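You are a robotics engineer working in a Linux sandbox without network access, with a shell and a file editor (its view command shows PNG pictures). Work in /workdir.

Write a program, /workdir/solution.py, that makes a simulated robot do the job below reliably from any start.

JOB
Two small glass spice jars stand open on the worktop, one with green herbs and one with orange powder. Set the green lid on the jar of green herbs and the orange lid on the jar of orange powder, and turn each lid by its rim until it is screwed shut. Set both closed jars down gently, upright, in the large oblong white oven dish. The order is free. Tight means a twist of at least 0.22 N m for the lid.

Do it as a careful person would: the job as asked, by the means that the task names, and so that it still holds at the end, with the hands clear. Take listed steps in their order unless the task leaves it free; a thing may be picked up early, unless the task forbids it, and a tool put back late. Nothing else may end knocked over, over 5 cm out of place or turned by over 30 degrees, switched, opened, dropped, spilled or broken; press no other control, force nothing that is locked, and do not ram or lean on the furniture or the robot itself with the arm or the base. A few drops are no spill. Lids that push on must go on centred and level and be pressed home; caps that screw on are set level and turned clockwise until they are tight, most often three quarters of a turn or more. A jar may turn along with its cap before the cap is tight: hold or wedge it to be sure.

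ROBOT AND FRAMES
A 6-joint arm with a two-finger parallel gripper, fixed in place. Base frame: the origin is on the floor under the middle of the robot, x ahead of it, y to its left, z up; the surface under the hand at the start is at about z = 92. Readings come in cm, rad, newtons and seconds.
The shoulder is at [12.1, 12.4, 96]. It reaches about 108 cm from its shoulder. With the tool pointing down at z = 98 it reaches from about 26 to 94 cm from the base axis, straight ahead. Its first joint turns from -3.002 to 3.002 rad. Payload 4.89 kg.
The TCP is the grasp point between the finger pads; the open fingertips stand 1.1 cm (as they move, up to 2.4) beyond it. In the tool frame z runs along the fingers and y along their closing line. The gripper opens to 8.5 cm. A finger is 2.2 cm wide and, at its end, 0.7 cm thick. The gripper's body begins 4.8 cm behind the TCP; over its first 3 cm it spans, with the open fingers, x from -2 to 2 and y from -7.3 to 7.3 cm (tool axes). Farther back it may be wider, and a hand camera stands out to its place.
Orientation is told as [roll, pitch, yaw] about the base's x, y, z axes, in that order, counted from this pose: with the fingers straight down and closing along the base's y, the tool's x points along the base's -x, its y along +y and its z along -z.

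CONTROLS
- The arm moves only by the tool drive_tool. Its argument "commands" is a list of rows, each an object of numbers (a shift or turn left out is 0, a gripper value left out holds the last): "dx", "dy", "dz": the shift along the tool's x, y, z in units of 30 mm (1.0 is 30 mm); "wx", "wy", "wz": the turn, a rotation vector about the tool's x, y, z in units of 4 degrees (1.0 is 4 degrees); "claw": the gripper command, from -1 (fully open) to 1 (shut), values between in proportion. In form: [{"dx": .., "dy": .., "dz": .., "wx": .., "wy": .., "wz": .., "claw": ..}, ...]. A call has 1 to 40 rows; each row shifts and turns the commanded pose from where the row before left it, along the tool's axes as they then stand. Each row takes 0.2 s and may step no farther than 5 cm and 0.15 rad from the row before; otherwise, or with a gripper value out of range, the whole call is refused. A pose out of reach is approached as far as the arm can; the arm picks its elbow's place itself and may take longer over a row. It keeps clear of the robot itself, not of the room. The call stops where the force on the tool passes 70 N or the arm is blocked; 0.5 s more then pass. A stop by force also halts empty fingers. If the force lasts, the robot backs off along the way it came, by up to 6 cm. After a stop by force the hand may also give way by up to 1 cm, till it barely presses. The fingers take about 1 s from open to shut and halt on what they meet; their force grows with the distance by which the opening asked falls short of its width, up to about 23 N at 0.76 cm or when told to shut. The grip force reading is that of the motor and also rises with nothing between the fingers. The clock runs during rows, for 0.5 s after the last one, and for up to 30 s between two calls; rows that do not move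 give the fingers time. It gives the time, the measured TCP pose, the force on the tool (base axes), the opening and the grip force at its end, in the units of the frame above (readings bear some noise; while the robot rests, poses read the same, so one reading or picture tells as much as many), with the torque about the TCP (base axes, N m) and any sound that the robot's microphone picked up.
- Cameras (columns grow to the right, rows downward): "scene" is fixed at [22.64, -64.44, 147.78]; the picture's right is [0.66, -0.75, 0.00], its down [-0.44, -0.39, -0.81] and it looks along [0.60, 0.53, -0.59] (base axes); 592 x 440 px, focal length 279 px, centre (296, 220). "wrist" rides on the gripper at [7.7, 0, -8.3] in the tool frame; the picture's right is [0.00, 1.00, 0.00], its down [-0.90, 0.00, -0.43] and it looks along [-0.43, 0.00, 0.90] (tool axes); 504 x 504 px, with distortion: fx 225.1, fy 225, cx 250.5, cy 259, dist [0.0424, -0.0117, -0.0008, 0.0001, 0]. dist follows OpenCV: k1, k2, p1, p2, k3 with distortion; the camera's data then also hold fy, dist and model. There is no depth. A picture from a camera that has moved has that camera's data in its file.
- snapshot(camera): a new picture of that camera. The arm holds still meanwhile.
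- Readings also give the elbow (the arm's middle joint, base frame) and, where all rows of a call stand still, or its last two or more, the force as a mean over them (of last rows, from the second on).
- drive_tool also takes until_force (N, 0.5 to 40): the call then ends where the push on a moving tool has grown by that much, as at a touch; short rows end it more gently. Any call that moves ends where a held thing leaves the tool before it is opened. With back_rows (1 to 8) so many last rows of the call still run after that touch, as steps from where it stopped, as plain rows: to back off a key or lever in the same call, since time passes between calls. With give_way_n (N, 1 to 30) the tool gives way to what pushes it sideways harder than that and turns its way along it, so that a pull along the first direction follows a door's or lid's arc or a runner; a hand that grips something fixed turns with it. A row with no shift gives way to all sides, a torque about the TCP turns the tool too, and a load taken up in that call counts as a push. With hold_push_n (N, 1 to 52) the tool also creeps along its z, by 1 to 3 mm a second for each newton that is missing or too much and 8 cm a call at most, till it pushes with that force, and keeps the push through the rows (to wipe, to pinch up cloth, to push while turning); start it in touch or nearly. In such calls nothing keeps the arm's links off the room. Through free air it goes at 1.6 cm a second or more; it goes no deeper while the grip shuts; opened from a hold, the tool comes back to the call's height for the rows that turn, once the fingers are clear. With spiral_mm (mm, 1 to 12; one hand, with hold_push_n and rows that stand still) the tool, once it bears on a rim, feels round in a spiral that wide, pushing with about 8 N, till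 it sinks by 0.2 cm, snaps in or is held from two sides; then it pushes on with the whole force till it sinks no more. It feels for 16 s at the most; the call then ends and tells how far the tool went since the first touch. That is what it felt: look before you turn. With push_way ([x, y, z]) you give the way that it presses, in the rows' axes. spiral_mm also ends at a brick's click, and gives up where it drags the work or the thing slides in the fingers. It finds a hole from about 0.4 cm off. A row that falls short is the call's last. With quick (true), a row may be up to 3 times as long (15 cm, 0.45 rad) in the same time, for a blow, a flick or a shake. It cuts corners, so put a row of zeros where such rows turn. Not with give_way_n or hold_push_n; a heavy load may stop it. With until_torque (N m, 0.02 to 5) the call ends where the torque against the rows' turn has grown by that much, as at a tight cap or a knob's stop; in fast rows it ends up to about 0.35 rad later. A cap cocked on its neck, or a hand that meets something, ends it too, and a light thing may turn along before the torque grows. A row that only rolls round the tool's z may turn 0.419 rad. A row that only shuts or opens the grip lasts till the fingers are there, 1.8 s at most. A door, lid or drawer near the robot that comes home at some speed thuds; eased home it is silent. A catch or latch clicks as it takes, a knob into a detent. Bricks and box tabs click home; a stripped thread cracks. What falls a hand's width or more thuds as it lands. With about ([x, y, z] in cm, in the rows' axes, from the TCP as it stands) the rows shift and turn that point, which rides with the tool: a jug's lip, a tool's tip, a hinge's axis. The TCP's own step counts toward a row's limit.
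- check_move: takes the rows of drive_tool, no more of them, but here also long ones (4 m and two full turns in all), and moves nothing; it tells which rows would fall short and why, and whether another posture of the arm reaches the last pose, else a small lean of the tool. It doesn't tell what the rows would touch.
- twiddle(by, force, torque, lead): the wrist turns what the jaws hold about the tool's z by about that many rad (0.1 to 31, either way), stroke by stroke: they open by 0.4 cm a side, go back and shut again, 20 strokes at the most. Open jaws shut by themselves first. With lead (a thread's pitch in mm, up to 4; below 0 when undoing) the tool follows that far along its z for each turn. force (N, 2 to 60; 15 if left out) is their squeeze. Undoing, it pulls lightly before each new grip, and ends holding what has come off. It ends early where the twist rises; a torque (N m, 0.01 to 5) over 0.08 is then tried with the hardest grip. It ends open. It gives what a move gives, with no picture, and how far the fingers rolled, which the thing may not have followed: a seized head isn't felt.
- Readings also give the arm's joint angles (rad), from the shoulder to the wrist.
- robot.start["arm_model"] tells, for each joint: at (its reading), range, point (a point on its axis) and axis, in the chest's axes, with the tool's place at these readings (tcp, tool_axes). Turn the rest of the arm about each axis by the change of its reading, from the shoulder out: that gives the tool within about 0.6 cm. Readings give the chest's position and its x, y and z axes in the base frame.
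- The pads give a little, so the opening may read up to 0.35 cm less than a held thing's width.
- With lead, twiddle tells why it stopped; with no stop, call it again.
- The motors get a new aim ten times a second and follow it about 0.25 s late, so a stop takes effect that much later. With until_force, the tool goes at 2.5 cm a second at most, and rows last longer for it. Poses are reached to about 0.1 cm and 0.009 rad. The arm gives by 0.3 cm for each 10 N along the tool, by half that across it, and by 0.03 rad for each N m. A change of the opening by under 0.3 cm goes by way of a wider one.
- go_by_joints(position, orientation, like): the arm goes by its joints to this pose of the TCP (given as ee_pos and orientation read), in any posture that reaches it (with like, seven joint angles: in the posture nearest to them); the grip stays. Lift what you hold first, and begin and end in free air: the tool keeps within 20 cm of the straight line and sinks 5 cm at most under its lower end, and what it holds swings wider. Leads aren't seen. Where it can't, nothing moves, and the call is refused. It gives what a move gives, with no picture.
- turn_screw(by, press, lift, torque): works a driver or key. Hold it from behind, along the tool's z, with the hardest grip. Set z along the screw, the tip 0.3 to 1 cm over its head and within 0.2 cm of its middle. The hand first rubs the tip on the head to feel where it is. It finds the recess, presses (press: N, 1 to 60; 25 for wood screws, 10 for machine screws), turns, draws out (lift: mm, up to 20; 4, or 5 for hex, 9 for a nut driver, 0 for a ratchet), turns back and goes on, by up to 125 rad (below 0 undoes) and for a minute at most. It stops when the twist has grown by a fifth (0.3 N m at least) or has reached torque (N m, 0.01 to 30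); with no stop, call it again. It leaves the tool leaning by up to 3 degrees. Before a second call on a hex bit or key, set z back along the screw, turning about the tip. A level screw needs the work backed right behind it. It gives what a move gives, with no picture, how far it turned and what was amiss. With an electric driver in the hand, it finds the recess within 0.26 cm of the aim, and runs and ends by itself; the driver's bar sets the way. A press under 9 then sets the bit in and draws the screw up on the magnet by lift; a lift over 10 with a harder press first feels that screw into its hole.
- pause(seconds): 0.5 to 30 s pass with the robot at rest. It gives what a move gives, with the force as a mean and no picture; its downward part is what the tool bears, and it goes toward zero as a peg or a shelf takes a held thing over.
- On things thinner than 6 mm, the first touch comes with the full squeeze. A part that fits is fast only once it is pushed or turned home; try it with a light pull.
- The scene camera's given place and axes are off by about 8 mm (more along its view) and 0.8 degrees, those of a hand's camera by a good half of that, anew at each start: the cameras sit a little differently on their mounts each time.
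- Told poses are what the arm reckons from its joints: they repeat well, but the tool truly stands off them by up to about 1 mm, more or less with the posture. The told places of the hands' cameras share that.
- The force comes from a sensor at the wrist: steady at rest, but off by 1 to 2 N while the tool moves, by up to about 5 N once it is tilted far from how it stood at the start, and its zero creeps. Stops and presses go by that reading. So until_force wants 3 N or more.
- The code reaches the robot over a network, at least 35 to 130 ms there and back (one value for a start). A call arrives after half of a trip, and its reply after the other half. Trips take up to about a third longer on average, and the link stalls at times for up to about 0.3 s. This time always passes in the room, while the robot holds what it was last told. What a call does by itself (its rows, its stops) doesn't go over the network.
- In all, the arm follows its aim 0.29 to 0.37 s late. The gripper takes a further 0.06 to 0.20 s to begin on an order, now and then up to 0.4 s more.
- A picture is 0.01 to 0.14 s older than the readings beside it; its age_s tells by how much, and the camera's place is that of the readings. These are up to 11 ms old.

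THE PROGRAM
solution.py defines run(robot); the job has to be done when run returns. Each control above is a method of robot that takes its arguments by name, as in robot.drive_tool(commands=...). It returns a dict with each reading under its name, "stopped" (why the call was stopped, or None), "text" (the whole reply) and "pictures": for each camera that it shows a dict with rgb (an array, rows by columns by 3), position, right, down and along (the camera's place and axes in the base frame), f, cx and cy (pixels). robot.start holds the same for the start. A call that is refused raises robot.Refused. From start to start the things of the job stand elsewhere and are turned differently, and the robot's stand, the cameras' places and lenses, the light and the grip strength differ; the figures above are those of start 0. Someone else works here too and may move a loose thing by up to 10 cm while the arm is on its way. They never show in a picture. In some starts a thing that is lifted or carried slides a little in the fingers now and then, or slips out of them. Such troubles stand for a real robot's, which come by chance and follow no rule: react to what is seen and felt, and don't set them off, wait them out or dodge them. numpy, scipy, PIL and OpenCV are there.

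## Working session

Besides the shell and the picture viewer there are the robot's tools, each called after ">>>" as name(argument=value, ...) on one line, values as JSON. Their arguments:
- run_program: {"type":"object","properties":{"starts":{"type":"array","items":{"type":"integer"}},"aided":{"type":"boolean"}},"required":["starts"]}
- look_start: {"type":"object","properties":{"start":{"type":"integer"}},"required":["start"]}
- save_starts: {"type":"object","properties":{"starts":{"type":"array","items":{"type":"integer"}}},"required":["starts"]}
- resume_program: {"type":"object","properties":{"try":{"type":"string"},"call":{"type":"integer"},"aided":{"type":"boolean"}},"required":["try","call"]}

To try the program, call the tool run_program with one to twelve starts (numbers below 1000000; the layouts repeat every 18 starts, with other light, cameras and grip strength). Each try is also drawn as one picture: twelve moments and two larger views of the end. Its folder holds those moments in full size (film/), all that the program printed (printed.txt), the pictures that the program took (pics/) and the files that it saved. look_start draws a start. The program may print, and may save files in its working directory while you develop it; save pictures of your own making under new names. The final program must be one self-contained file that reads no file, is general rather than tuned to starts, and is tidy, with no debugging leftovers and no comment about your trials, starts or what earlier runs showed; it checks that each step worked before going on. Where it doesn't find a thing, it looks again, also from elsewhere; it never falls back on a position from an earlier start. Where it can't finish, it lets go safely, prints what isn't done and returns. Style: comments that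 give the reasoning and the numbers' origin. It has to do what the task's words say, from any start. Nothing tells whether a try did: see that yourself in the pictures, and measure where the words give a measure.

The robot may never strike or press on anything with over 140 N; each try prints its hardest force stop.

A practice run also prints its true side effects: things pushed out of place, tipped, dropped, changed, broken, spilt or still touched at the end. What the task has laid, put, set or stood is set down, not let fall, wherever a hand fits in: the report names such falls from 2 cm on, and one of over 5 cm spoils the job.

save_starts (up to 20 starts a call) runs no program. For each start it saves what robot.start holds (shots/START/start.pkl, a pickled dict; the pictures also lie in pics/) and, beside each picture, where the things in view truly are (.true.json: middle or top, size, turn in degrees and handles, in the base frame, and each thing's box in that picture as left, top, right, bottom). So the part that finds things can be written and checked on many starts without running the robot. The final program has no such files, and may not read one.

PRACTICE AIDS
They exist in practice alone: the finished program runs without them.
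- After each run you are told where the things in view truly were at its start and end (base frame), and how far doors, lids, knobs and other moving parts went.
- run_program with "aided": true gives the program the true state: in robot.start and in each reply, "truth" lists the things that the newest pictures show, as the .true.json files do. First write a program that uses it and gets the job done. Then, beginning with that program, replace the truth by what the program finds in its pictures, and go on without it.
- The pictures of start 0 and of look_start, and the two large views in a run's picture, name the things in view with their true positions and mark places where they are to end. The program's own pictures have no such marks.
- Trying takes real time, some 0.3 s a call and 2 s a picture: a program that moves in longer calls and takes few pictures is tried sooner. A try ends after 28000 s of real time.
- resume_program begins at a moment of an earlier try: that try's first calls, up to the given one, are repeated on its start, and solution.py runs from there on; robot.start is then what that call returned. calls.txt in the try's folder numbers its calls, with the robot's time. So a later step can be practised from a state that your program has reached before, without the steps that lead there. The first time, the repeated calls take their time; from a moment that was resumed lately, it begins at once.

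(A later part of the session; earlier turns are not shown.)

```bash
cd /workdir && sed -n 120,162p runs/072_start200/log.txt | cut -c1-230; echo ......; awk 'NR>=200 && NR<=330' runs/072_start200/log.txt | cut -c1-230
```

```text
   #87 7 t 148.1 56.67 -5.59 103.15 o -0.002 0.002 1.431 F -0.1 0.1 -0.1 M 0.0 -0.02 -0.02 op 5.47 0.0 j6 -1.806  s 56.7 -5.6 97.0 67.0 0 l 56.7 -5.6 101.5 163.0 0
   #88 1 t 149.5 56.68 -5.59 103.16 o -0.002 0.002 1.431 F 0.3 0.2 0.0 M -0.03 0.0 -0.01 op 3.84 21.8 j6 -1.806  s 56.7 -5.6 97.0 67.0 0 l 56.7 -5.6 101.5 163.0 0
  #89 4 hold_pu=30.52 t 151.0 56.77 -5.63 102.9 o -0.007 0.002 1.431 F -3.1 1.1 24.4 M 0.07 0.18 0.04 op 3.84 21.7 j6 -1.806  s 56.8 -5.6 97.0 67.0 0 l 56.8 -5.6 101.5 162.0 0
  #90 2 hold_pu=30.52 t 152.1 56.77 -5.62 102.59 o -0.007 -0.003 0.638 F -0.8 0.3 24.5 M 0.08 0.03 0.16 op 3.88 22.1 j6 -1.014  s 56.8 -5.6 97.0 23.0 0 l 56.8 -5.6 101.5 118.0 0
  > grip_lid <jar of orange powder [56.77 -5.62 97.2 ] ax[0. 0. 1.]> 1.43
   #91 1 t 154.0 56.77 -5.62 102.6 o -0.007 -0.003 0.638 F 0.4 -0.3 0.4 M 0.04 0.06 -0.01 op 3.88 6.7 j6 -1.014  s 56.8 -5.6 97.0 22.0 0 l 56.8 -5.6 101.5 117.0 0
   #92 4 hold_pu=16.38 t 155.5 56.84 -5.63 101.82 o -0.004 -0.004 0.623 F -1.1 0.6 7.9 M 0.05 0.01 0.02 op 3.84 6.0 j6 -1.0  s 56.9 -5.6 97.0 22.0 0 l 56.9 -5.6 101.5 117.0 0
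   #93 4 hold_pu=2.00 t 156.9 56.85 -5.62 101.83 o -0.002 -0.002 0.623 F -0.2 -0.2 0.5 M 0.05 -0.06 -0.01 op 3.84 6.5 j6 -0.998  s 56.9 -5.6 97.0 22.0 0 l 56.9 -5.6 101.5 117.0 0
   #94 1 t 158.2 56.85 -5.62 101.83 o -0.002 -0.002 0.623 F -0.1 0.1 0.3 M 0.0 -0.01 0.0 op 5.47 0.0 j6 -0.998  s 56.9 -5.6 97.0 22.0 0 l 56.9 -5.6 101.5 117.0 0
   #95 7 t 160.3 56.75 -5.61 103.12 o 0.002 0.002 1.431 F -0.1 -0.2 -0.4 M 0.05 0.0 -0.01 op 5.47 0.1 j6 -1.806  s 56.9 -5.6 97.0 22.0 0 l 56.9 -5.6 101.5 117.0 0
   #96 1 t 161.8 56.75 -5.61 103.13 o 0.002 0.002 1.431 F 0.4 -0.2 0.0 M 0.03 0.03 -0.01 op 3.91 21.8 j6 -1.806  s 56.8 -5.6 97.0 22.0 1 l 56.8 -5.6 101.5 117.0 1
  #97 4 hold_pu=31.61 t 163.2 56.81 -5.66 102.97 o -0.009 0.002 1.431 F -0.8 0.8 27.5 M 0.02 0.07 0.03 op 3.88 21.6 j6 -1.806  s 56.9 -5.6 97.0 21.0 0 l 56.9 -5.6 101.5 116.0 0
  #98 2 hold_pu=31.61 t 164.3 56.85 -5.71 102.41 o -0.005 0.0 0.636 F 0.3 0.3 22.4 M 0.09 0.02 0.15 op 3.91 21.6 j6 -1.011  s 56.9 -5.7 97.0 -20.0 0 l 56.9 -5.7 101.5 75.0 0
  > grip_lid <jar of orange powder [56.85 -5.71 97.2 ] ax[0. 0. 1.]> 1.43
   #99 1 t 166.2 56.85 -5.72 102.42 o -0.007 0.0 0.634 F 0.0 0.2 -0.1 M -0.03 -0.03 0.0 op 3.91 8.0 j6 -1.009  s 56.9 -5.7 97.0 -20.0 0 l 56.9 -5.7 101.5 74.0 0
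   #100 4 hold_pu=18.20 t 167.7 56.9 -5.7 101.6 o 0.002 0.002 0.625 F -1.3 0.5 9.3 M 0.1 0.05 0.01 op 3.88 7.8 j6 -1.0  s 56.9 -5.7 97.0 -20.0 0 l 56.9 -5.7 101.5 74.0 0
   #101 4 hold_pu=2.00 t 169.2 56.9 -5.7 101.6 o 0.002 0.003 0.625 F -0.5 -0.1 3.0 M 0.04 0.01 0.01 op 3.88 7.8 j6 -1.0  s 56.9 -5.7 97.0 -20.0 0 l 56.9 -5.7 101.5 74.0 0
   #102 1 t 170.4 56.92 -5.7 101.49 o 0.002 0.003 0.625 F -0.1 -0.1 0.0 M 0.02 -0.01 0.0 op 5.58 0.0 j6 -1.0  s 56.9 -5.7 97.0 -20.0 0 l 56.9 -5.7 101.5 74.0 0
   #103 7 t 172.5 56.8 -5.74 103.22 o 0.0 0.002 1.429 F -0.4 -0.4 -0.5 M 0.07 -0.04 -0.01 op 5.58 0.0 j6 -1.805  s 56.9 -5.7 97.0 -20.0 0 l 56.9 -5.7 101.5 74.0 0
   #104 1 t 174.4 56.81 -5.74 103.23 o 0.0 0.002 1.428 F 0.3 -0.2 -0.6 M 0.03 0.02 -0.01 op 3.88 21.5 j6 -1.805  s 56.9 -5.7 97.0 -20.0 1 l 56.8 -5.7 101.5 74.0 1
  #105 4 hold_pu=29.03 t 175.8 56.91 -5.75 102.97 o -0.01 0.004 1.428 F -0.4 0.3 23.8 M 0.06 -0.02 -0.02 op 3.88 21.5 j6 -1.805  s 56.9 -5.7 97.0 -20.0 0 l 56.9 -5.7 101.5 74.0 0
  #106 10 hold_pu=29.03 until_t=0.26 t 179.9 56.94 -5.76 101.85 o -0.007 -0.009 0.384 F -0.9 0.1 26.0 M 0.07 -0.06 0.11 op 3.84 20.9 j6 -0.761  s 57.0 -5.8 97.0 -67.0 0 l 57.0 -5.8 101.5 27.0 0
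  > grip_lid <jar of orange powder [56.94 -5.76 97.2 ] ax[0. 0. 1.]> 1.42
   #107 4 hold_pu=2.00 t 181.4 56.84 -5.73 101.86 o -0.007 -0.005 0.379 F 1.7 -1.2 3.0 M 0.04 -0.18 -0.02 op 3.84 20.5 j6 -0.756  s 56.9 -5.7 97.0 -67.0 0 l 56.9 -5.7 101.5 27.0 0
   #108 1 t 182.7 56.81 -5.69 101.72 o 0.002 0.0 0.378 F 0.0 -0.4 -0.1 M 0.07 -0.01 0.0 op 5.58 0.0 j6 -0.757  s 56.8 -5.7 97.0 -67.0 0 l 56.8 -5.7 101.5 27.0 0
   #109 9 t 185.1 56.89 -5.75 103.15 o -0.005 0.0 1.428 F 0.3 -0.2 -0.2 M 0.03 0.06 0.0 op 5.58 0.1 j6 -1.806  s 56.8 -5.7 97.0 -67.0 0 l 56.8 -5.7 101.5 27.0 0
   #110 1 t 186.4 56.89 -5.74 103.15 o -0.005 0.0 1.428 F 0.1 -0.2 -0.4 M 0.01 0.05 0.01 op 3.88 21.4 j6 -1.806  s 56.9 -5.7 97.0 -67.0 1 l 56.9 -5.7 101.5 27.0 1
  #111 4 hold_pu=28.89 t 187.8 56.87 -5.76 103.11 o -0.009 0.002 1.428 F -4.4 1.3 26.4 M 0.09 0.18 -0.02 op 3.88 21.4 j6 -1.805  s 56.9 -5.7 97.0 -67.0 1 l 56.9 -5.8 101.5 27.0 1
  #112 10 hold_pu=28.89 until_t=0.26 t 191.7 57.07 -5.85 101.99 o -0.005 -0.005 0.384 F -0.1 0.3 21.8 M 0.11 -0.02 0.14 op 3.88 21.7 j6 -0.761  s 57.1 -5.8 97.0 -117.0 0 l 57.1 -5.8 101.5 -23.0 0
  > grip_lid <jar of orange powder [57.07 -5.85 97.2 ] ax[0. 0. 1.]> 1.42
   #113 4 hold_pu=2.00 t 193.2 56.97 -5.78 101.98 o -0.008 -0.003 0.379 F 0.9 -1.2 2.6 M -0.06 -0.06 0.0 op 3.88 21.5 j6 -0.756  s 57.0 -5.8 97.0 -118.0 0 l 57.0 -5.8 101.5 -23.0 0
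   #114 1 t 194.5 56.96 -5.77 101.89 o -0.007 -0.004 0.38 F 0.3 -0.2 -0.1 M 0.03 0.05 0.0 op 5.47 0.0 j6 -0.756  s 57.0 -5.8 97.0 -118.0 0 l 57.0 -5.8 101.5 -23.0 0
   #115 9 t 196.9 57.09 -5.84 103.14 o 0.005 -0.001 1.422 F 0.2 -0.4 -0.2 M 0.08 0.03 0.0 op 5.47 0.0 j6 -1.799  s 57.0 -5.8 97.0 -118.0 0 l 57.0 -5.8 101.5 -23.0 0
   #116 1 t 198.8 57.09 -5.84 103.15 o 0.005 -0.001 1.424 F 0.1 -0.2 -0.3 M 0.04 0.03 0.0 op 3.88 21.7 j6 -1.801  s 57.1 -5.8 97.0 -118.0 0 l 57.1 -5.8 101.5 -23.0 0
  #117 4 hold_pu=29.30 t 200.3 57.1 -5.86 103.11 o 0.0 0.0 1.424 F -2.9 0.8 26.7 M 0.11 0.12 -0.01 op 3.88 22.1 j6 -1.801  s 57.1 -5.8 97.0 -118.0 0 l 57.1 -5.8 101.5 -23.0 0
  #118 10 hold_pu=29.30 until_t=0.26 t 204.1 57.2 -5.9 101.91 o -0.002 -0.002 0.386 F -1.3 0.0 26.0 M 0.09 -0.06 0.16 op 3.88 21.9 j6 -0.763  s 57.3 -5.9 97.0 -169.0 0 l 57.3 -5.9 101.5 -74.0 0
 PRINT [o 256 False G22]
 STATE 118
 #119 4 hold_pu=2.00 t 205.6 57.14 -5.85 101.92 o 0.0 0.0 0.378 F 1.8 -0.6 2.2 M -0.08 -0.19 -0.01 op 3.88 21.3 j6 -0.756  s 57.2 -5.9 97.0 -169.0 0 l 57.2 -5.9 101.5 -75.0 0
 #120 1 t 206.9 57.05 -5.9 101.84 o 0.009 0.0 0.378 F 0.3 0.0 0.0 M 0.02 0.06 0.0 op 5.47 0.0 j6 -0.759  s 57.2 -5.9 97.0 -169.0 0 l 57.2 -5.9 101.5 -75.0 0
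 #121 1 t 208.1 57.05 -5.9 101.85 o 0.009 0.0 0.378 F 0.2 0.0 0.1 M 0.02 0.03 -0.01 op 6.77 0.1 j6 -0.759  s 57.2 -5.9 97.0 -169.0 0 l 57.2 -5.9 101.5 -75.0 0
 #122 2 t 209.2 57.02 -5.79 107.12 o -0.005 0.005 0.379 F -0.4 -0.1 -0.9 M 0.03 -0.05 -0.02 op 6.77 0.1 j6 -0.752  s 57.2 -5.9 97.0 -169.0 0 l 57.2 -5.9 101.5 -75.0 0
 > brace <jar of orange powder [57.2 -5.9 97.2] ax[0. 0. 1.]>
......
     rim [ 1. 25.]
   > put [[ 66.71 -36.24  92.  ],[ 66.61 -38.23  92.  ],[ 66.81 -34.24  92.  ]]
    = plan_put [[ 66.71 -36.24  92.  ],[ 66.61 -38.23  92.  ],[ 66.81 -34.24  92.  ]] -> P([ 66.81 -36.09  99.04] y0.07 l0.00)
    #145 1 t 239.6 66.73 -36.02 107.63 o -0.005 -0.007 0.07 F 0.3 -0.8 -1.9 M 0.12 0.04 0.0 op 4.15 22.1 j6 -0.796  s 66.8 -36.0 105.6 170.0 1 l 66.7 -36.0 110.1 -96.0 1
    #146 13 until_f=6.00 t 242.9 66.82 -36.16 101.46 o 0.002 0.003 0.077 F 0.0 -0.6 -1.3 M 0.09 -0.01 0.0 op 4.15 22.1 j6 -0.805  s 66.8 -36.2 99.4 170.0 0 l 66.8 -36.2 103.9 -96.0 0
    #147 40 until_f=4.00 t 247.4 66.77 -36.21 99.04 o 0.0 0.003 0.077 F -0.3 -0.2 0.3 M 0.04 -0.03 0.0 op 4.15 22.0 j6 -0.805 STOP20: force on tool  s 66.8 -36.2 97.0 170.0 0 l 66.8 -36.2 101.5 -96.0 0
    #148 34 until_f=4.00 t 248.8 66.78 -36.21 99.04 o 0.0 0.004 0.068 F -0.1 -0.4 0.2 M 0.02 -0.04 0.0 op 4.15 22.0 j6 -0.796 STOP4: force on tool c s 66.8 -36.2 97.0 170.0 0 l 66.8 -36.2 101.5 -96.0 0
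    #149 1 t 250.1 66.78 -36.21 99.04 o 0.0 0.004 0.068 F 0.2 -0.3 -0.1 M 0.06 0.03 0.0 op 6.73 0.0 j6 -0.796  s 66.8 -36.2 97.0 170.0 0 l 66.8 -36.2 101.5 -96.0 0
    #150 5 t 251.7 66.76 -36.17 105.8 o -0.002 0.002 0.077 F 0.6 0.2 -0.7 M -0.01 0.09 -0.01 op 6.73 0.0 j6 -0.805  s 66.8 -36.2 97.0 170.0 0 l 66.8 -36.2 101.5 -96.0 0
  > grip_lid <jar of orange powder [ 66.67 -36.35  97.2 ] ax[0. 0. 1.]> 1.87
   #151 1 t 253.2 66.76 -36.17 105.81 o -0.002 0.002 0.077 F 0.3 0.1 -0.5 M 0.0 0.04 0.0 op 6.32 0.1 j6 -0.805  s 66.8 -36.2 97.0 170.0 0 l 66.8 -36.2 101.5 -96.0 0
   > find <jar of orange powder [ 66.67 -36.35  97.2 ] ax[0. 0. 1.]> 1.87
    #152 1 t 254.1 66.77 -36.18 107.2 o -0.002 0.002 0.077 F 0.0 -0.2 -0.2 M 0.04 0.0 -0.01 op 6.32 0.1 j6 -0.805  s 66.8 -36.2 97.0 170.0 0 l 66.8 -36.2 101.5 -96.0 0
    #153 15 t 257.7 64.51 -29.58 107.22 o -0.004 -0.005 1.869 F 0.0 -0.5 0.3 M 0.08 0.0 0.0 op 6.32 0.0 j6 -2.545 
    #154 snap 17
      rim [ 0.91 37.97]
     = fit_lid [V17] orange lid [ 66.78 -36.35 101.5 ] [0. 0. 1.] a2 -> [[ 66.79 -36.33 101.5 ],[0. 0. 1.],0.86]
    = pinpoint V17 <jar of orange powder [ 66.67 -36.35  97.2 ] ax[0. 0. 1.]> -> [[ 66.79 -36.33 101.5 ],True]
   #155 2 t 259.0 66.77 -36.31 107.23 o -0.001 0.002 1.868 F 0.3 0.0 -0.1 M 0.01 0.05 -0.01 op 6.32 0.1 j6 -2.597  s 66.8 -36.2 97.0 170.0 0 l 66.8 -36.2 101.5 -96.0 0
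   #156 3 until_f=6.00 t 260.3 66.79 -36.32 105.86 o -0.002 -0.003 1.876 F 0.3 0.2 0.4 M -0.02 0.03 0.0 op 6.32 0.0 j6 -2.608  s 66.8 -36.2 97.0 170.0 0 l 66.8 -36.2 101.5 -96.0 0
   #157 6 until_f=6.00 t 262.2 66.78 -36.32 103.15 o 0.007 0.003 1.868 F 0.7 -0.4 0.4 M 0.07 0.1 0.0 op 6.32 0.1 j6 -2.594  s 66.8 -36.2 97.0 170.0 0 l 66.8 -36.2 101.5 -96.0 0
   #158 1 t 263.6 66.79 -36.31 103.16 o 0.007 0.003 1.868 F 0.9 -0.1 0.4 M 0.05 0.06 0.0 op 3.88 22.1 j6 -2.594  s 66.8 -36.2 97.0 170.0 0 l 66.7 -36.2 101.5 -96.0 0
  #159 1 t 264.5 66.78 -36.32 103.4 o -0.003 0.003 1.868 F 0.2 -0.6 -1.6 M 0.1 0.03 0.0 op 3.88 22.3 j6 -2.597  s 66.8 -36.2 97.3 170.0 1 l 66.8 -36.2 101.7 -96.0 1
  #160 20 until_f=4.00 t 267.9 65.18 -36.24 103.46 o -0.009 0.005 1.868 F 0.6 -0.5 -1.1 M 0.08 0.06 0.0 op 3.88 21.7 j6 -2.613 STOP14: force on tool  s 65.3 -36.1 97.3 170.0 1 l 65.2 -36.1 101.8 -96.0 1
  #161 7 until_f=4.00 t 269.4 65.25 -36.32 103.17 o 0.007 0.007 1.867 F 1.7 -0.1 0.4 M 0.04 0.01 -0.01 op 3.88 21.9 j6 -2.608 STOP5: force on tool c s 65.2 -36.2 97.0 170.0 0 l 65.2 -36.2 101.5 -96.0 0
  > tighten <jar of orange powder [ 65.25 -36.32  97.2 ] ax[0. 0. 1.]> [[1.30,23,2],[1.40,23,2],[1.35,12,8]] [-1.    0.05  0.  ]
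   #162 4 hold_pu=28.47 t 270.9 65.22 -36.32 103.12 o -0.003 0.017 1.869 F 5.8 -0.2 26.8 M 0.08 -0.11 0.0 op 3.88 22.0 j6 -2.611  s 65.2 -36.2 97.0 169.0 0 l 65.2 -36.2 101.5 -96.0 0
   #163 2 hold_pu=28.47 t 272.2 65.13 -36.42 103.04 o -0.011 0.011 1.072 F 3.4 -1.5 25.4 M -0.01 0.07 0.2 op 3.88 21.9 j6 -1.815  s 65.2 -36.3 97.0 125.0 0 l 65.2 -36.3 101.5 -141.0 0
   #164 4 hold_pu=30.66 t 273.7 65.1 -36.38 102.88 o -0.016 0.007 1.069 F 5.8 -2.5 27.8 M 0.02 -0.1 0.07 op 3.88 21.6 j6 -1.812  s 65.2 -36.3 97.0 124.0 0 l 65.2 -36.3 101.5 -142.0 0
   #165 2 hold_pu=30.66 t 274.8 64.97 -36.4 102.64 o -0.017 0.002 0.276 F 3.0 -2.6 24.9 M 0.06 0.06 0.14 op 3.88 21.8 j6 -1.019  s 65.1 -36.4 97.0 80.0 0 l 65.1 -36.4 101.5 173.0 0
   > grip_lid <jar of orange powder [ 64.97 -36.4   97.2 ] ax[0. 0. 1.]> 1.05
    #166 1 t 277.1 64.97 -36.4 102.65 o -0.018 0.002 0.274 F 0.2 -0.3 0.0 M 0.05 0.04 0.0 op 3.88 7.5 j6 -1.019  s 65.1 -36.4 97.0 79.0 0 l 65.1 -36.4 101.5 173.0 0
    #167 4 hold_pu=17.50 t 278.6 64.97 -36.43 102.15 o -0.005 0.005 0.26 F -0.1 -0.2 9.1 M 0.05 0.0 0.02 op 3.84 7.1 j6 -1.004  s 65.1 -36.4 97.0 79.0 0 l 65.1 -36.4 101.5 173.0 0
    #168 4 hold_pu=2.00 t 280.0 64.98 -36.43 102.15 o -0.004 0.007 0.258 F 0.3 -0.3 0.9 M 0.02 -0.02 -0.01 op 3.84 6.7 j6 -1.004  s 65.1 -36.4 97.0 79.0 0 l 65.1 -36.4 101.5 173.0 0
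    #169 1 t 281.1 64.96 -36.42 102.14 o -0.003 0.007 0.262 F 0.0 -0.1 -0.1 M 0.04 0.0 0.0 op 5.51 0.0 j6 -1.005  s 65.1 -36.4 97.0 79.0 0 l 65.1 -36.4 101.5 173.0 0
    #170 7 t 283.2 65.01 -36.4 103.14 o 0.0 0.005 1.056 F 0.2 -0.2 -0.3 M 0.05 0.02 -0.02 op 5.51 0.1 j6 -1.803  s 65.1 -36.4 97.0 79.0 0 l 65.1 -36.4 101.5 173.0 0
    #171 1 t 285.2 65.03 -36.38 103.17 o -0.003 0.0 1.056 F 1.6 -1.7 -0.2 M -0.02 -0.04 0.01 op 3.88 21.5 j6 -1.803  s 65.1 -36.4 97.0 79.0 0 l 65.0 -36.4 101.5 172.0 0
   #172 4 hold_pu=29.03 t 286.7 65.0 -36.39 103.11 o -0.016 -0.002 1.056 F 5.3 -0.4 26.4 M 0.06 -0.05 0.0 op 3.91 22.2 j6 -1.805  s 65.1 -36.4 97.0 78.0 0 l 65.0 -36.4 101.5 172.0 0
   #173 8 hold_pu=29.03 t 289.0 64.89 -36.44 101.85 o 0.0 -0.016 -0.612 F 1.6 -1.0 24.6 M 0.04 0.03 0.16 op 3.84 20.5 j6 -0.138  s 65.0 -36.5 97.0 1.0 0 l 65.0 -36.5 101.5 94.0 0
   > grip_lid <jar of orange powder [ 64.89 -36.44  97.2 ] ax[0. 0. 1.]> 1.05
    #174 4 hold_pu=2.00 t 290.4 64.9 -36.43 101.86 o 0.0 -0.01 -0.62 F 4.9 -2.9 1.9 M -0.06 -0.13 0.04 op 3.84 19.7 j6 -0.131  s 64.9 -36.5 97.0 0.0 0 l 65.0 -36.5 101.5 94.0 0
    #175 1 t 292.1 64.9 -36.42 101.86 o 0.0 -0.01 -0.618 F 0.3 -0.2 -0.1 M 0.04 0.04 -0.01 op 5.58 0.0 j6 -0.131  s 65.0 -36.5 97.0 0.0 0 l 65.0 -36.5 101.5 94.0 0
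    #176 14 t 295.6 64.86 -36.39 103.05 o 0.007 0.0 1.054 F 0.4 -0.3 -0.2 M 0.06 0.05 -0.01 op 5.58 0.0 j6 -1.801  s 65.0 -36.5 97.0 0.0 0 l 65.0 -36.5 101.5 94.0 0
    #177 1 t 297.7 64.93 -36.4 103.12 o 0.007 0.0 1.054 F 4.0 -1.8 0.9 M -0.05 -0.2 0.02 op 3.88 21.2 j6 -1.803  s 65.0 -36.4 97.0 0.0 0 l 64.9 -36.4 101.5 94.0 0
   #178 4 hold_pu=30.74 t 299.1 64.89 -36.44 102.84 o -0.007 0.002 1.052 F 4.2 0.5 26.9 M 0.01 -0.1 0.1 op 3.88 21.5 j6 -1.801  s 65.0 -36.5 97.0 0.0 0 l 64.9 -36.5 101.5 94.0 0
   #179 2 hold_pu=30.74 t 300.3 64.82 -36.52 102.48 o -0.009 -0.002 0.255 F 2.7 -2.7 23.8 M 0.01 0.0 0.14 op 3.88 21.8 j6 -1.004  s 64.9 -36.5 97.0 -43.0 0 l 64.9 -36.5 101.5 50.0 0
   > grip_lid <jar of orange powder [ 64.82 -36.52  97.2 ] ax[0. 0. 1.]> 1.05
    #180 1 t 302.1 64.82 -36.52 102.48 o -0.009 -0.002 0.253 F 0.4 -0.2 0.1 M 0.03 0.06 -0.01 op 3.88 9.1 j6 -1.002  s 64.9 -36.5 97.0 -43.0 0 l 64.9 -36.5 101.5 50.0 0
    #181 4 hold_pu=19.74 t 303.6 64.88 -36.55 101.77 o 0.005 0.005 0.253 F 0.0 0.3 11.1 M 0.06 0.08 0.0 op 3.88 9.1 j6 -1.002  s 64.9 -36.6 97.0 -44.0 0 l 64.9 -36.6 101.5 50.0 0
    #182 4 hold_pu=2.00 t 305.1 64.88 -36.55 101.77 o 0.005 0.007 0.253 F 0.3 -0.7 2.5 M 0.04 -0.03 0.0 op 3.88 9.4 j6 -1.002  s 64.9 -36.6 97.0 -44.0 0 l 64.9 -36.6 101.5 50.0 0
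    #183 1 t 306.4 64.87 -36.54 101.65 o 0.005 0.007 0.244 F 0.2 -0.4 0.3 M 0.07 0.02 -0.01 op 5.51 0.0 j6 -0.993  s 64.9 -36.6 97.0 -44.0 0 l 64.9 -36.6 101.5 50.0 0
    #184 7 t 308.4 64.82 -36.49 103.22 o 0.004 0.0 1.057 F 0.4 -0.1 -0.4 M 0.03 0.06 -0.01 op 5.51 0.1 j6 -1.808  s 64.9 -36.6 97.0 -44.0 0 l 64.9 -36.6 101.5 50.0 0
    #185 1 t 309.9 64.85 -36.51 103.25 o 0.004 0.0 1.057 F 1.5 -0.7 0.5 M 0.02 -0.04 -0.01 op 3.91 21.6 j6 -1.808  s 64.9 -36.5 97.0 -44.0 0 l 64.8 -36.5 101.5 50.0 0
   #186 4 hold_pu=28.08 t 311.4 64.78 -36.52 102.87 o -0.011 0.0 1.057 F 5.3 -0.9 21.5 M 0.01 -0.13 -0.01 op 3.91 21.4 j6 -1.81  s 64.8 -36.5 97.0 -44.0 0 l 64.8 -36.5 101.5 50.0 0
   #187 2 hold_pu=28.08 t 312.6 64.8 -36.6 102.59 o -0.007 -0.005 0.26 F 4.1 -2.8 22.4 M 0.07 0.0 0.21 op 3.88 21.7 j6 -1.012  s 64.8 -36.6 97.0 -84.0 0 l 64.8 -36.6 101.5 9.0 0
   > grip_lid <jar of orange powder [ 64.8 -36.6  97.2] ax[0. 0. 1.]> 1.05
    #188 1 t 314.9 64.81 -36.6 102.6 o -0.007 -0.005 0.26 F 0.2 -0.1 -0.1 M 0.02 0.02 0.0 op 3.88 7.1 j6 -1.012  s 64.8 -36.6 97.0 -84.0 0 l 64.8 -36.6 101.5 9.0 0
    #189 4 hold_pu=16.94 t 316.4 64.85 -36.63 101.76 o 0.0 -0.007 0.25 F -0.8 0.5 8.3 M 0.1 0.0 -0.02 op 3.84 7.0 j6 -1.004  s 64.8 -36.6 97.0 -84.0 0 l 64.8 -36.6 101.5 9.0 0
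    #190 4 hold_pu=2.00 t 317.9 64.85 -36.62 101.77 o 0.0 -0.005 0.252 F -0.3 -0.7 2.7 M 0.05 -0.07 -0.01 op 3.84 6.5 j6 -1.004  s 64.8 -36.6 97.0 -84.0 0 l 64.8 -36.6 101.5 9.0 0
    #191 1 t 319.1 64.88 -36.6 101.65 o 0.0 0.003 0.252 F 0.6 -0.4 -0.2 M 0.07 0.08 0.01 op 5.51 0.1 j6 -1.0  s 64.8 -36.6 97.0 -84.0 0 l 64.8 -36.6 101.5 9.0 0
    #192 7 t 321.2 64.77 -36.6 103.22 o 0.0 -0.004 1.052 F 0.2 -0.4 -0.9 M 0.07 0.02 -0.01 op 5.51 0.0 j6 -1.805  s 64.8 -36.6 97.0 -84.0 0 l 64.8 -36.6 101.5 9.0 0
    #193 1 t 322.7 64.81 -36.61 103.22 o -0.002 -0.005 1.052 F 1.9 -0.8 0.8 M 0.07 0.0 -0.01 op 3.88 22.1 j6 -1.806  s 64.8 -36.6 97.0 -84.0 0 l 64.8 -36.6 101.5 9.0 0
   #194 4 hold_pu=30.94 t 324.1 64.78 -36.59 103.14 o -0.018 -0.003 1.052 F 6.5 0.5 27.1 M 0.04 -0.04 0.01 op 3.88 21.6 j6 -1.808  s 64.8 -36.6 97.0 -84.0 0 l 64.8 -36.6 101.5 9.0 0
   #195 2 hold_pu=30.94 t 325.4 64.69 -36.75 102.68 o -0.011 -0.009 0.255 F 4.5 -2.5 23.8 M 0.03 0.02 0.22 op 3.88 21.0 j6 -1.011  s 64.8 -36.8 97.0 -125.0 0 l 64.8 -36.7 101.5 -32.0 0
   > grip_lid <jar of orange powder [ 64.69 -36.75  97.2 ] ax[0. 0. 1.]> 1.05
    #196 1 t 327.2 64.7 -36.74 102.69 o -0.012 -0.009 0.253 F 0.8 -0.4 0.3 M 0.06 0.1 -0.01 op 3.88 9.2 j6 -1.007  s 64.8 -36.8 97.0 -125.0 0 l 64.8 -36.7 101.5 -32.0 0
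    #197 4 hold_pu=19.88 t 328.7 64.73 -36.77 101.84 o -0.002 -0.005 0.248 F -0.7 0.5 10.0 M 0.1 -0.02 0.04 op 3.84 8.9 j6 -1.004  s 64.8 -36.8 97.0 -126.0 0 l 64.8 -36.8 101.5 -33.0 0
    #198 4 hold_pu=2.00 t 330.2 64.74 -36.77 101.85 o 0.0 -0.004 0.246 F -0.1 0.1 2.8 M 0.02 -0.04 0.0 op 3.84 8.4 j6 -1.002  s 64.8 -36.8 97.0 -126.0 0 l 64.8 -36.8 101.5 -33.0 0
    #199 1 t 331.4 64.76 -36.77 101.76 o 0.0 -0.004 0.246 F 0.6 -0.1 0.3 M 0.03 0.09 0.0 op 5.47 0.0 j6 -1.002  s 64.8 -36.8 97.0 -126.0 0 l 64.8 -36.8 101.5 -33.0 0
    #200 7 t 333.5 64.6 -36.74 103.16 o 0.0 -0.005 1.047 F 0.2 -0.4 -0.6 M 0.07 0.03 -0.01 op 5.47 0.2 j6 -1.803  s 64.8 -36.8 97.0 -126.0 0 l 64.8 -36.8 101.5 -33.0 0
    #201 1 t 335.4 64.71 -36.72 103.21 o 0.0 -0.002 1.047 F 3.3 0.2 -0.5 M 0.05 -0.15 -0.03 op 3.91 21.4 j6 -1.801  s 64.8 -36.7 97.0 -126.0 0 l 64.7 -36.7 101.5 -33.0 0
   #202 4 hold_pu=28.89 t 336.9 64.69 -36.74 103.15 o -0.014 0.002 1.047 F 5.6 -0.6 26.7 M 0.09 -0.16 -0.02 op 3.91 21.5 j6 -1.803  s 64.8 -36.7 97.0 -126.0 0 l 64.7 -36.7 101.4 -33.0 0
   #203 8 hold_pu=28.89 t 339.4 64.55 -36.83 101.97 o 0.002 -0.011 -0.621 F 0.3 -0.8 25.1 M 0.06 0.08 0.11 op 3.84 20.4 j6 -0.136  s 64.6 -36.9 97.0 155.0 0 l 64.6 -36.9 101.5 -112.0 0
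   > grip_lid <jar of orange powder [ 64.55 -36.83  97.2 ] ax[0. 0. 1.]> 1.05
    #204 4 hold_pu=2.00 t 340.9 64.56 -36.81 101.98 o 0.002 -0.007 -0.627 F 1.7 -2.4 2.6 M -0.13 -0.09 -0.02 op 3.84 19.8 j6 -0.131  s 64.6 -36.9 97.0 155.0 0 l 64.6 -36.9 101.5 -113.0 0
    #205 1 t 342.1 64.46 -36.75 101.86 o -0.002 0.005 -0.627 F 0.3 -0.1 -0.1 M 0.04 0.04 0.0 op 5.58 0.0 j6 -0.129  s 64.6 -36.9 97.0 155.0 0 l 64.6 -36.9 101.5 -112.0 0
    #206 14 t 345.6 64.56 -36.79 103.11 o 0.0 -0.002 1.046 F 0.3 -0.4 -0.1 M 0.08 0.04 -0.02 op 5.58 0.1 j6 -1.801  s 64.6 -36.9 97.0 155.0 0 l 64.6 -36.9 101.5 -112.0 0
    #207 1 t 346.9 64.63 -36.81 103.16 o -0.001 -0.004 1.043 F 0.8 -0.4 -0.2 M 0.08 0.08 -0.02 op 3.88 22.0 j6 -1.801  s 64.6 -36.8 97.0 155.0 0 l 64.6 -36.8 101.5 -112.0 0
   #208 4 hold_pu=31.90 t 348.4 64.58 -36.85 102.54 o -0.014 -0.002 1.045 F 2.3 -0.7 20.8 M 0.11 -0.02 0.02 op 3.88 21.5 j6 -1.803  s 64.6 -36.9 97.0 155.0 0 l 64.6 -36.9 101.5 -112.0 0
   #209 2 hold_pu=31.90 t 349.5 64.56 -36.95 101.93 o -0.011 -0.01 0.25 F 3.5 -2.6 20.1 M -0.02 0.09 0.13 op 3.88 21.9 j6 -1.007  s 64.6 -37.0 97.0 113.0 0 l 64.6 -37.0 101.5 -154.0 0
   > grip_lid <jar of orange powder [ 64.56 -36.95  97.2 ] ax[0. 0. 1.]> 1.04
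    #210 4 hold_pu=2.00 t 350.9 64.56 -36.96 101.94 o -0.007 -0.01 0.243 F 4.5 -2.6 2.1 M -0.05 -0.08 0.01 op 3.88 21.9 j6 -1.004  s 64.6 -37.0 97.0 112.0 0 l 64.6 -37.0 101.5 -155.0 0
    #211 1 t 352.6 64.56 -36.96 101.94 o -0.007 -0.01 0.243 F 0.1 -0.5 0.0 M 0.08 0.01 -0.02 op 5.47 0.2 j6 -1.002  s 64.6 -37.0 97.0 112.0 0 l 64.6 -37.0 101.5 -155.0 0
    #212 7 t 354.7 64.43 -36.82 103.04 o 0.008 -0.002 1.045 F 0.5 -0.2 -0.7 M 0.05 0.06 -0.02 op 5.47 0.0 j6 -1.803  s 64.6 -37.0 97.0 112.0 0 l 64.6 -37.0 101.5 -155.0 0
    #213 1 t 356.0 64.53 -36.87 103.1 o 0.0 -0.005 1.044 F 3.2 0.4 0.1 M 0.06 -0.04 -0.04 op 3.91 21.4 j6 -1.803  s 64.6 -36.9 97.0 112.0 1 l 64.5 -36.9 101.5 -155.0 1
   #214 4 hold_pu=27.82 t 357.4 64.52 -36.91 103.05 o -0.014 -0.003 1.044 F 5.6 -0.6 25.3 M 0.08 -0.04 -0.02 op 3.91 22.2 j6 -1.805  s 64.6 -36.9 97.0 112.0 1 l 64.5 -36.9 101.5 -155.0 1
   #215 2 hold_pu=27.82 t 358.6 64.35 -36.94 102.68 o -0.002 0.0 0.248 F 1.9 -0.4 20.7 M 0.08 -0.02 0.16 op 3.84 21.5 j6 -1.005  s 64.3 -37.0 97.0 75.0 0 l 64.3 -37.0 101.5 167.0 0
   > grip_lid <jar of orange powder [ 64.35 -36.94  97.2 ] ax[0. 0. 1.]> 1.04
    #216 1 t 360.4 64.35 -36.94 102.68 o -0.002 0.0 0.244 F 0.7 -0.6 -0.3 M 0.1 0.07 -0.02 op 3.84 9.0 j6 -1.004  s 64.3 -37.0 97.0 75.0 0 l 64.3 -37.0 101.5 167.0 0
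    #217 4 hold_pu=19.60 t 361.9 64.4 -37.0 102.12 o 0.004 -0.002 0.244 F -0.5 0.2 12.0 M 0.09 0.06 -0.02 op 3.81 9.6 j6 -1.005  s 64.3 -37.0 97.0 75.0 0 l 64.3 -37.0 101.5 167.0 0
    #218 4 hold_pu=2.00 t 363.4 64.42 -37.0 102.12 o 0.005 0.0 0.244 F 0.3 -0.3 2.4 M 0.06 0.02 0.0 op 3.81 8.4 j6 -1.005  s 64.3 -37.0 97.0 75.0 0 l 64.3 -37.0 101.5 167.0 0
    #219 1 t 364.6 64.42 -36.98 102.02 o 0.004 0.009 0.236 F 0.2 -0.5 0.0 M 0.09 0.02 -0.01 op 5.47 0.0 j6 -0.993  s 64.3 -37.0 97.0 75.0 0 l 64.3 -37.0 101.5 167.0 0
    #220 7 t 366.7 64.33 -36.96 103.17 o 0.003 -0.002 1.049 F 0.3 -0.6 -0.7 M 0.1 0.05 -0.02 op 5.47 0.0 j6 -1.808  s 64.3 -37.0 97.0 75.0 0 l 64.3 -37.0 101.5 167.0 0
    #221 1 t 368.6 64.34 -36.95 103.18 o 0.003 -0.002 1.047 F 0.3 -0.7 -0.5 M 0.11 0.03 -0.02 op 3.88 21.5 j6 -1.808  s 64.3 -37.0 97.0 75.0 0 l 64.3 -37.0 101.5 167.0 0
   #222 4 hold_pu=30.10 t 370.0 64.3 -36.96 103.1 o -0.014 -0.002 1.049 F 1.9 -0.1 26.8 M 0.11 0.02 0.02 op 3.88 21.9 j6 -1.812  s 64.3 -37.0 97.0 75.0 0 l 64.3 -37.0 101.4 167.0 0
   #223 2 hold_pu=30.10 t 371.3 64.33 -37.03 102.73 o -0.009 -0.012 0.253 F 2.6 -2.4 24.2 M 0.05 -0.02 0.22 op 3.88 21.8 j6 -1.016  s 64.3 -37.1 97.0 31.0 0 l 64.3 -37.1 101.5 123.0 0
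   > grip_lid <jar of orange powder [ 64.33 -37.03  97.2 ] ax[0. 0. 1.]> 1.04
    #224 1 t 373.1 64.33 -37.03 102.74 o -0.009 -0.012 0.251 F 0.5 -0.4 -0.3 M 0.06 0.05 -0.01 op 3.88 9.2 j6 -1.014  s 64.3 -37.1 97.0 31.0 0 l 64.3 -37.1 101.5 123.0 0
    #225 4 hold_pu=19.88 t 374.6 64.37 -37.06 102.02 o -0.004 -0.005 0.243 F -0.2 0.7 10.9 M 0.06 0.05 0.01 op 3.88 9.0 j6 -1.004  s 64.3 -37.1 97.0 31.0 0 l 64.3 -37.1 101.5 123.0 0
    #226 4 hold_pu=2.00 t 376.1 64.38 -37.07 102.03 o -0.002 -0.003 0.243 F 0.0 0.3 3.0 M 0.01 0.02 0.0 op 3.88 8.6 j6 -1.004  s 64.3 -37.1 97.0 31.0 0 l 64.4 -37.1 101.5 123.0 0
    #227 1 t 377.4 64.38 -37.07 102.03 o -0.002 -0.003 0.243 F 0.1 0.0 0.2 M 0.02 0.01 0.0 op 5.51 0.0 j6 -1.004  s 64.3 -37.1 97.0 31.0 0 l 64.3 -37.1 101.5 123.0 0
    #228 7 t 379.4 64.34 -37.03 103.13 o 0.005 -0.004 1.042 F 0.4 -0.4 -0.5 M 0.08 0.05 -0.02 op 5.51 0.0 j6 -1.803  s 64.3 -37.1 97.0 31.0 0 l 64.3 -37.1 101.5 123.0 0
    #229 1 t 380.7 64.34 -37.04 103.12 o 0.005 -0.005 1.04 F 0.6 -0.5 -0.1 M 0.1 0.05 -0.01 op 3.91 22.1 j6 -1.801  s 64.3 -37.1 97.0 31.0 0 l 64.3 -37.1 101.5 123.0 0
   #230 4 hold_pu=29.84 t 382.1 64.33 -37.04 102.64 o -0.005 -0.003 1.04 F 2.3 -1.0 20.0 M 0.07 0.0 0.0 op 3.91 22.2 j6 -1.803  s 64.3 -37.1 97.0 31.0 0 l 64.3 -37.1 101.4 123.0 0
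   #231 8 hold_pu=29.84 t 384.5 64.21 -37.1 101.61 o 0.002 -0.009 -0.625 F -1.0 -0.9 27.6 M -0.03 0.1 0.14 op 3.84 21.5 j6 -0.138  s 64.2 -37.1 97.0 -48.0 0 l 64.2 -37.2 101.5 43.0 0
   > grip_lid <jar of orange powder [ 64.21 -37.1   97.2 ] ax[0. 0. 1.]> 1.04
    #232 4 hold_pu=2.00 t 386.0 64.22 -37.07 101.63 o 0.003 -0.002 -0.632 F 1.2 -1.9 2.7 M -0.14 -0.04 -0.02 op 3.84 21.3 j6 -0.133  s 64.2 -37.1 97.0 -49.0 0 l 64.2 -37.1 101.5 43.0 0
    #233 1 t 387.3 64.2 -37.0 101.5 o 0.003 -0.002 -0.632 F 0.2 -0.6 0.2 M 0.11 0.03 -0.01 op 5.58 0.1 j6 -0.133  s 64.2 -37.1 97.0 -49.0 0 l 64.2 -37.1 101.5 43.0 0
    #234 14 t 390.7 64.17 -37.08 103.18 o 0.004 0.002 1.037 F 0.3 -0.9 -0.5 M 0.15 0.04 -0.02 op 5.58 0.1 j6 -1.799  s 64.2 -37.1 97.0 -49.0 0 l 64.2 -37.1 101.5 43.0 0
    #235 1 t 392.6 64.21 -37.11 103.18 o 0.004 0.0 1.037 F 0.5 -0.6 -0.3 M 0.1 0.04 -0.01 op 3.91 22.0 j6 -1.798  s 64.2 -37.1 97.0 -49.0 0 l 64.2 -37.1 101.5 43.0 0
   #236 4 hold_pu=31.90 t 394.1 64.16 -37.15 102.79 o -0.01 0.002 1.037 F 1.6 0.0 24.3 M 0.12 -0.02 0.01 op 3.91 21.7 j6 -1.801  s 64.2 -37.1 97.0 -49.0 0 l 64.2 -37.1 101.4 43.0 0
   #237 2 hold_pu=31.90 t 395.2 64.16 -37.3 102.3 o -0.005 -0.005 0.243 F 3.2 -2.9 22.5 M 0.12 -0.03 0.19 op 3.91 21.4 j6 -1.009  s 64.3 -37.3 97.0 -90.0 0 l 64.3 -37.3 101.5 1.0 0
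   > grip_lid <jar of orange powder [ 64.16 -37.3   97.2 ] ax[0. 0. 1.]> 1.04
    #238 4 hold_pu=2.00 t 396.6 64.16 -37.21 102.31 o -0.005 -0.002 0.236 F 5.0 -3.6 1.3 M -0.03 -0.16 0.02 op 3.91 21.4 j6 -1.0  s 64.3 -37.2 97.0 -91.0 0 l 64.3 -37.2 101.5 1.0 0
    #239 1 t 398.3 64.17 -37.22 102.3 o -0.005 -0.004 0.236 F 0.4 -0.5 0.3 M 0.08 0.06 -0.01 op 5.47 0.1 j6 -1.0  s 64.3 -37.2 97.0 -91.0 0 l 64.3 -37.2 101.5 1.0 0
    #240 7 t 400.4 64.06 -37.22 103.05 o 0.011 0.003 1.033 F 0.5 -0.1 -0.4 M 0.03 0.07 -0.01 op 5.47 0.1 j6 -1.796  s 64.3 -37.2 97.0 -91.0 0 l 64.3 -37.2 101.5 1.0 0
    #241 1 t 401.7 64.17 -37.26 103.13 o 0.007 -0.002 1.033 F 3.2 -1.6 1.1 M -0.07 -0.15 0.0 op 3.88 21.9 j6 -1.798  s 64.3 -37.2 97.0 -90.0 1 l 64.2 -37.2 101.5 2.0 1
   #242 4 hold_pu=29.57 t 403.3 64.15 -37.26 102.99 o -0.007 -0.002 1.033 F 4.1 0.4 26.8 M 0.05 -0.14 -0.03 op 3.88 22.3 j6 -1.799  s 64.3 -37.2 97.0 -90.0 1 l 64.2 -37.2 101.5 2.0 1
   #243 10 hold_pu=29.57 until_t=0.26 t 407.0 64.05 -37.36 101.52 o -0.002 -0.002 0.333 F 0.8 -0.4 1.9 M 0.07 -0.01 -0.03 op 3.88 21.8 j6 -1.1 STOP8: torque grew by  s 64.2 -37.3 97.0 -114.0 0 l 64.2 -37.3 101.5 -23.0 0
   > grip_lid <jar of orange powder [ 64.05 -37.36  97.2 ] ax[0. 0. 1.]> 1.03
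    #244 1 t 408.1 64.07 -37.35 101.41 o -0.002 -0.002 0.333 F 0.3 -0.4 -0.2 M 0.08 0.04 -0.01 op 5.51 0.1 j6 -1.101  s 64.2 -37.3 97.0 -114.0 0 l 64.2 -37.3 101.5 -22.0 0
    #245 6 t 410.0 64.08 -37.36 103.23 o 0.0 0.005 1.039 F 0.3 -0.3 -0.5 M 0.04 0.03 -0.04 op 5.51 0.0 j6 -1.805  s 64.2 -37.3 97.0 -114.0 0 l 64.2 -37.3 101.5 -22.0 0
    #246 1 t 412.0 64.11 -37.37 103.23 o 0.0 0.005 1.039 F 0.6 -0.4 -0.3 M 0.06 0.05 -0.03 op 3.88 20.9 j6 -1.803  s 64.2 -37.3 97.0 -114.0 0 l 64.2 -37.3 101.5 -22.0 0
   #247 4 hold_pu=28.21 t 413.5 64.1 -37.37 103.18 o -0.014 0.005 1.039 F 2.6 -0.4 25.8 M 0.14 0.0 -0.03 op 3.88 21.7 j6 -1.805  s 64.2 -37.3 97.0 -114.0 0 l 64.2 -37.3 101.5 -22.0 0
   #248 10 hold_pu=28.21 until_t=0.26 t 417.4 64.0 -37.51 102.34 o -0.012 -0.003 0.002 F 0.9 -0.9 26.3 M 0.22 0.03 0.13 op 3.88 21.2 j6 -0.768  s 64.1 -37.5 97.0 -165.0 0 l 64.1 -37.5 101.5 -74.0 0
   > grip_lid <jar of orange powder [ 64.   -37.51  97.2 ] ax[0. 0. 1.]> 1.03
    #249 1 t 419.2 64.0 -37.52 102.34 o -0.012 -0.005 0.0 F 0.2 -0.8 2.4 M 0.13 0.01 -0.01 op 3.88 6.9 j6 -0.768  s 64.1 -37.5 97.0 -165.0 0 l 64.1 -37.5 101.5 -74.0 0
    #250 4 hold_pu=16.66 t 420.7 64.02 -37.55 101.87 o -0.002 0.003 -0.007 F 0.0 0.2 9.9 M 0.07 0.03 0.01 op 3.84 8.2 j6 -0.761  s 64.1 -37.6 97.0 -166.0 0 l 64.1 -37.6 101.5 -74.0 0
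    #251 4 hold_pu=2.00 t 422.2 64.03 -37.55 101.85 o -0.002 0.005 -0.007 F 0.2 -0.4 0.5 M 0.04 -0.05 -0.02 op 3.84 7.2 j6 -0.761  s 64.1 -37.6 97.0 -166.0 0 l 64.1 -37.6 101.5 -74.0 0
    #252 1 t 423.4 64.05 -37.54 101.76 o -0.002 0.005 -0.007 F 0.2 -0.5 0.5 M 0.09 0.03 -0.02 op 5.47 0.0 j6 -0.761  s 64.1 -37.5 97.0 -166.0 0 l 64.1 -37.5 101.5 -74.0 0
    #253 9 t 425.9 64.02 -37.53 103.2 o -0.002 -0.001 1.035 F 0.3 -0.6 -0.6 M 0.11 0.05 -0.02 op 5.47 0.1 j6 -1.805  s 64.1 -37.5 97.0 -166.0 0 l 64.1 -37.5 101.5 -74.0 0
```

```bash
cd /workdir && python3 dev/sstat.py 050 | cut -c1-2500; cat dev/e4.py; cat dev/h_fine.py
```

```text
braced rows share | n gain shift M Flat Fz/G z stop good
(False, 2, 1.1) 2 [2.0000e+00 5.0000e-02 1.7000e-01 1.5700e+00 9.7000e-01 1.0294e+02
 0.0000e+00 0.0000e+00]
(False, 2, 1.2) 16 [1.2500e+00 9.0000e-02 1.8000e-01 1.0500e+00 1.0400e+00 1.0289e+02
 0.0000e+00 0.0000e+00]
(False, 2, 1.3) 45 [6.9000e-01 9.0000e-02 2.0000e-01 1.0900e+00 1.1000e+00 1.0273e+02
 0.0000e+00 0.0000e+00]
(False, 2, 1.4) 49 [  0.67   0.13   0.2    1.22   1.12 102.56   0.     0.  ]
(False, 2, 1.5) 22 [6.8000e-01 1.0000e-01 2.1000e-01 1.2800e+00 1.1500e+00 1.0243e+02
 0.0000e+00 0.0000e+00]
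(False, 2, 1.6) 2 [1.5000e+00 7.0000e-02 1.6000e-01 7.8000e-01 1.1000e+00 1.0233e+02
 0.0000e+00 0.0000e+00]
(False, 10, 0) 71 [-1.0000e-02  1.6000e-01  9.0000e-02  1.2100e+00  7.2000e-01  1.0223e+02
  4.5000e-01  2.3000e-01]
(True, 2, 1.2) 2 [  0.     0.15   0.23   2.54   1.06 103.     0.     0.  ]
(True, 2, 1.3) 59 [  0.27   0.22   0.22   3.7    1.13 102.93   0.     0.  ]
(True, 2, 1.4) 95 [  0.21   0.19   0.22   3.48   1.17 102.67   0.     0.  ]
(True, 2, 1.5) 43 [  0.49   0.16   0.22   2.97   1.15 102.46   0.     0.  ]
(True, 2, 1.6) 1 [-1.0000e+00  1.0000e-01  1.6000e-01  9.2000e-01  9.1000e-01  1.0184e+02
  0.0000e+00  0.0000e+00]
(True, 8, 0) 66 [  0.47   0.26   0.22   3.4    1.2  102.33   0.     0.  ]
(True, 10, 0) 48 [-4.0000e-02  1.5000e-01  3.0000e-02  1.1600e+00  3.5000e-01  1.0246e+02
  7.7000e-01  5.4000e-01]
[(19, 255, 'True'), (19, 258, 'False'), (20, 258, 'True'), (20, 258, 'True'), (20, 259, 'False'), (20, 260, 'True'), (20, 260, 'True'), (21, 258, 'True'), (21, 259, 'True'), (21, 259, 'True'), (21, 260, 'True'), (22, 258, 'True'), (22, 260, 'True'), (22, 260, 'True'), (22, 262, 'True'), (23, 259, 'True'), (23, 261, 'True'), (24, 259, 'True'), (24, 263, 'True'), (25, 258, 'True'), (25, 259, 'True'), (25, 260, 'True'), (25, 260, 'True'), (25, 262, 'True'), (26, 260, 'True'), (26, 260, 'True'), (26, 261, 'True'), (26, 262, 'True'), (26, 263, 'True'), (26, 264, 'True'), (27, 259, 'True'), (27, 261, 'True'), (27, 261, 'True'), (27, 261, 'True'), (27, 261, 'True'), (27, 262, 'True'), (27, 262, 'True'), (27, 262, 'True'), (27, 262, 'True'), (28, 259, 'True'), (28, 259, 'True'), (28, 261, 'True'), (28, 262, 'True'), (28, 262, 'True'), (28, 264, 'True'), (29, 262, 'True'), (30, 261, 'True'), (30, 261, 'True'), (30, 264, 'True')]

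def exp(job, a, O, G):
    def meas(tag, P, shove=np.zeros(3), n=8):
        job.grip_lid(O, yaw_for_roll(O.centre, -1.8))
        a.drive([{}] * 4, hold_push_n=P); out = []
        for k in range(n):
            dx, dy, _ = (a.pose.axes.T @ shove / 3 / 2).tolist()
            a.drive([{'wz': 1.0, 'dx': dx, 'dy': dy}] * 2, hold_push_n=P)
            F = a.reading['ft_force']; out.append((a.twist, F[2], np.hypot(*F[:2])))
        O.centre = at_height(a.pose.position, O.centre[2]); o = np.array(out)
        t = [t['tilt'] for t in a.reading['truth'] if t['name'] == 'spice jar' and np.hypot(*(np.array(t['centre'][:2]) - a.pose.position[:2])) < 3]
        print(tag, P, 'Mz', o[:, 0].round(2), 'mean', o[2:].mean(0).round(3), 'ratio', (o[2:, 0].mean() / o[2:, 1].mean()).round(4), 'sunk', round(job.sunk(O), 2), t, job.dish.local(O.centre))
    O.centre = at_height(a.pose.position, O.centre[2])
    job.nudge(O, 1.5 * np.sign(job.dish.local(O.centre)[1]) * heading(job.dish.angle + np.pi / 2))
    meas('table', 20); meas('table', 24)
    job.free_hand(); job.search_dish(); job.carry_to_dish(O, job.dish_spots)
    meas('floor', 20); meas('floor', 24)
    for tag, uv in (('wall', (0, 1)), ('corner', (1, 0))):
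        w = job.dish.world(uv, 0) - job.dish.world((0, 0), 0)
        job.grip_lid(O, yaw_for_roll(O.centre, -1.8)); p = a.pose
        a.move(p.shifted(0.2 * UP), 0.3); print(a.feel(p.shifted(0.2 * UP + 10 * w * (1 if tag == 'wall' else 2)))); a.feel(a.pose.shifted(-1 * UP))
        O.centre = at_height(a.pose.position, O.centre[2])
        if tag == 'corner': w = unit(w + job.dish.world((0, 1), 0) - job.dish.world((0, 0), 0))
        meas(tag, 24, 0.04 * w); meas(tag, 24, 0.08 * w)
    job.free_hand()

def _rel(a):
    t = {x['name'][0]: x for x in a.reading['truth'] if x['name'] in ('lid', 'spice jar') and np.hypot(*(np.array(x['centre'][:2]) - a.pose.position[:2])) < 3}
    return t['l']['yaw'] - t['s']['yaw']
def _fine(a, down=True):
    """relative yaw to 0.1 degree and the moment's zero; the lid has to be gripped"""
    g, a.grasp = a.grasp, None
    a.drive([{}] * 4, hold_push_n=2); p = a.pose; a.move(p.shifted(0.7 * UP), 0.3); v = []; m = []
    s = -1 if a.roll > 0 else 1
    for k in range(12):
        a.drive([{'wz': s * 1.31}]); v.append(_rel(a)); m.append(a.reading['moment'][2])
    v = np.array(v); v = v[0] + (v - v[0] + 180) % 360 - 180
    a.move(p.shifted(0.7 * UP), 0.3); a.feel(p.shifted(-0.5 * UP)); a.grasp = g
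    return v.mean(), np.mean(m)
```

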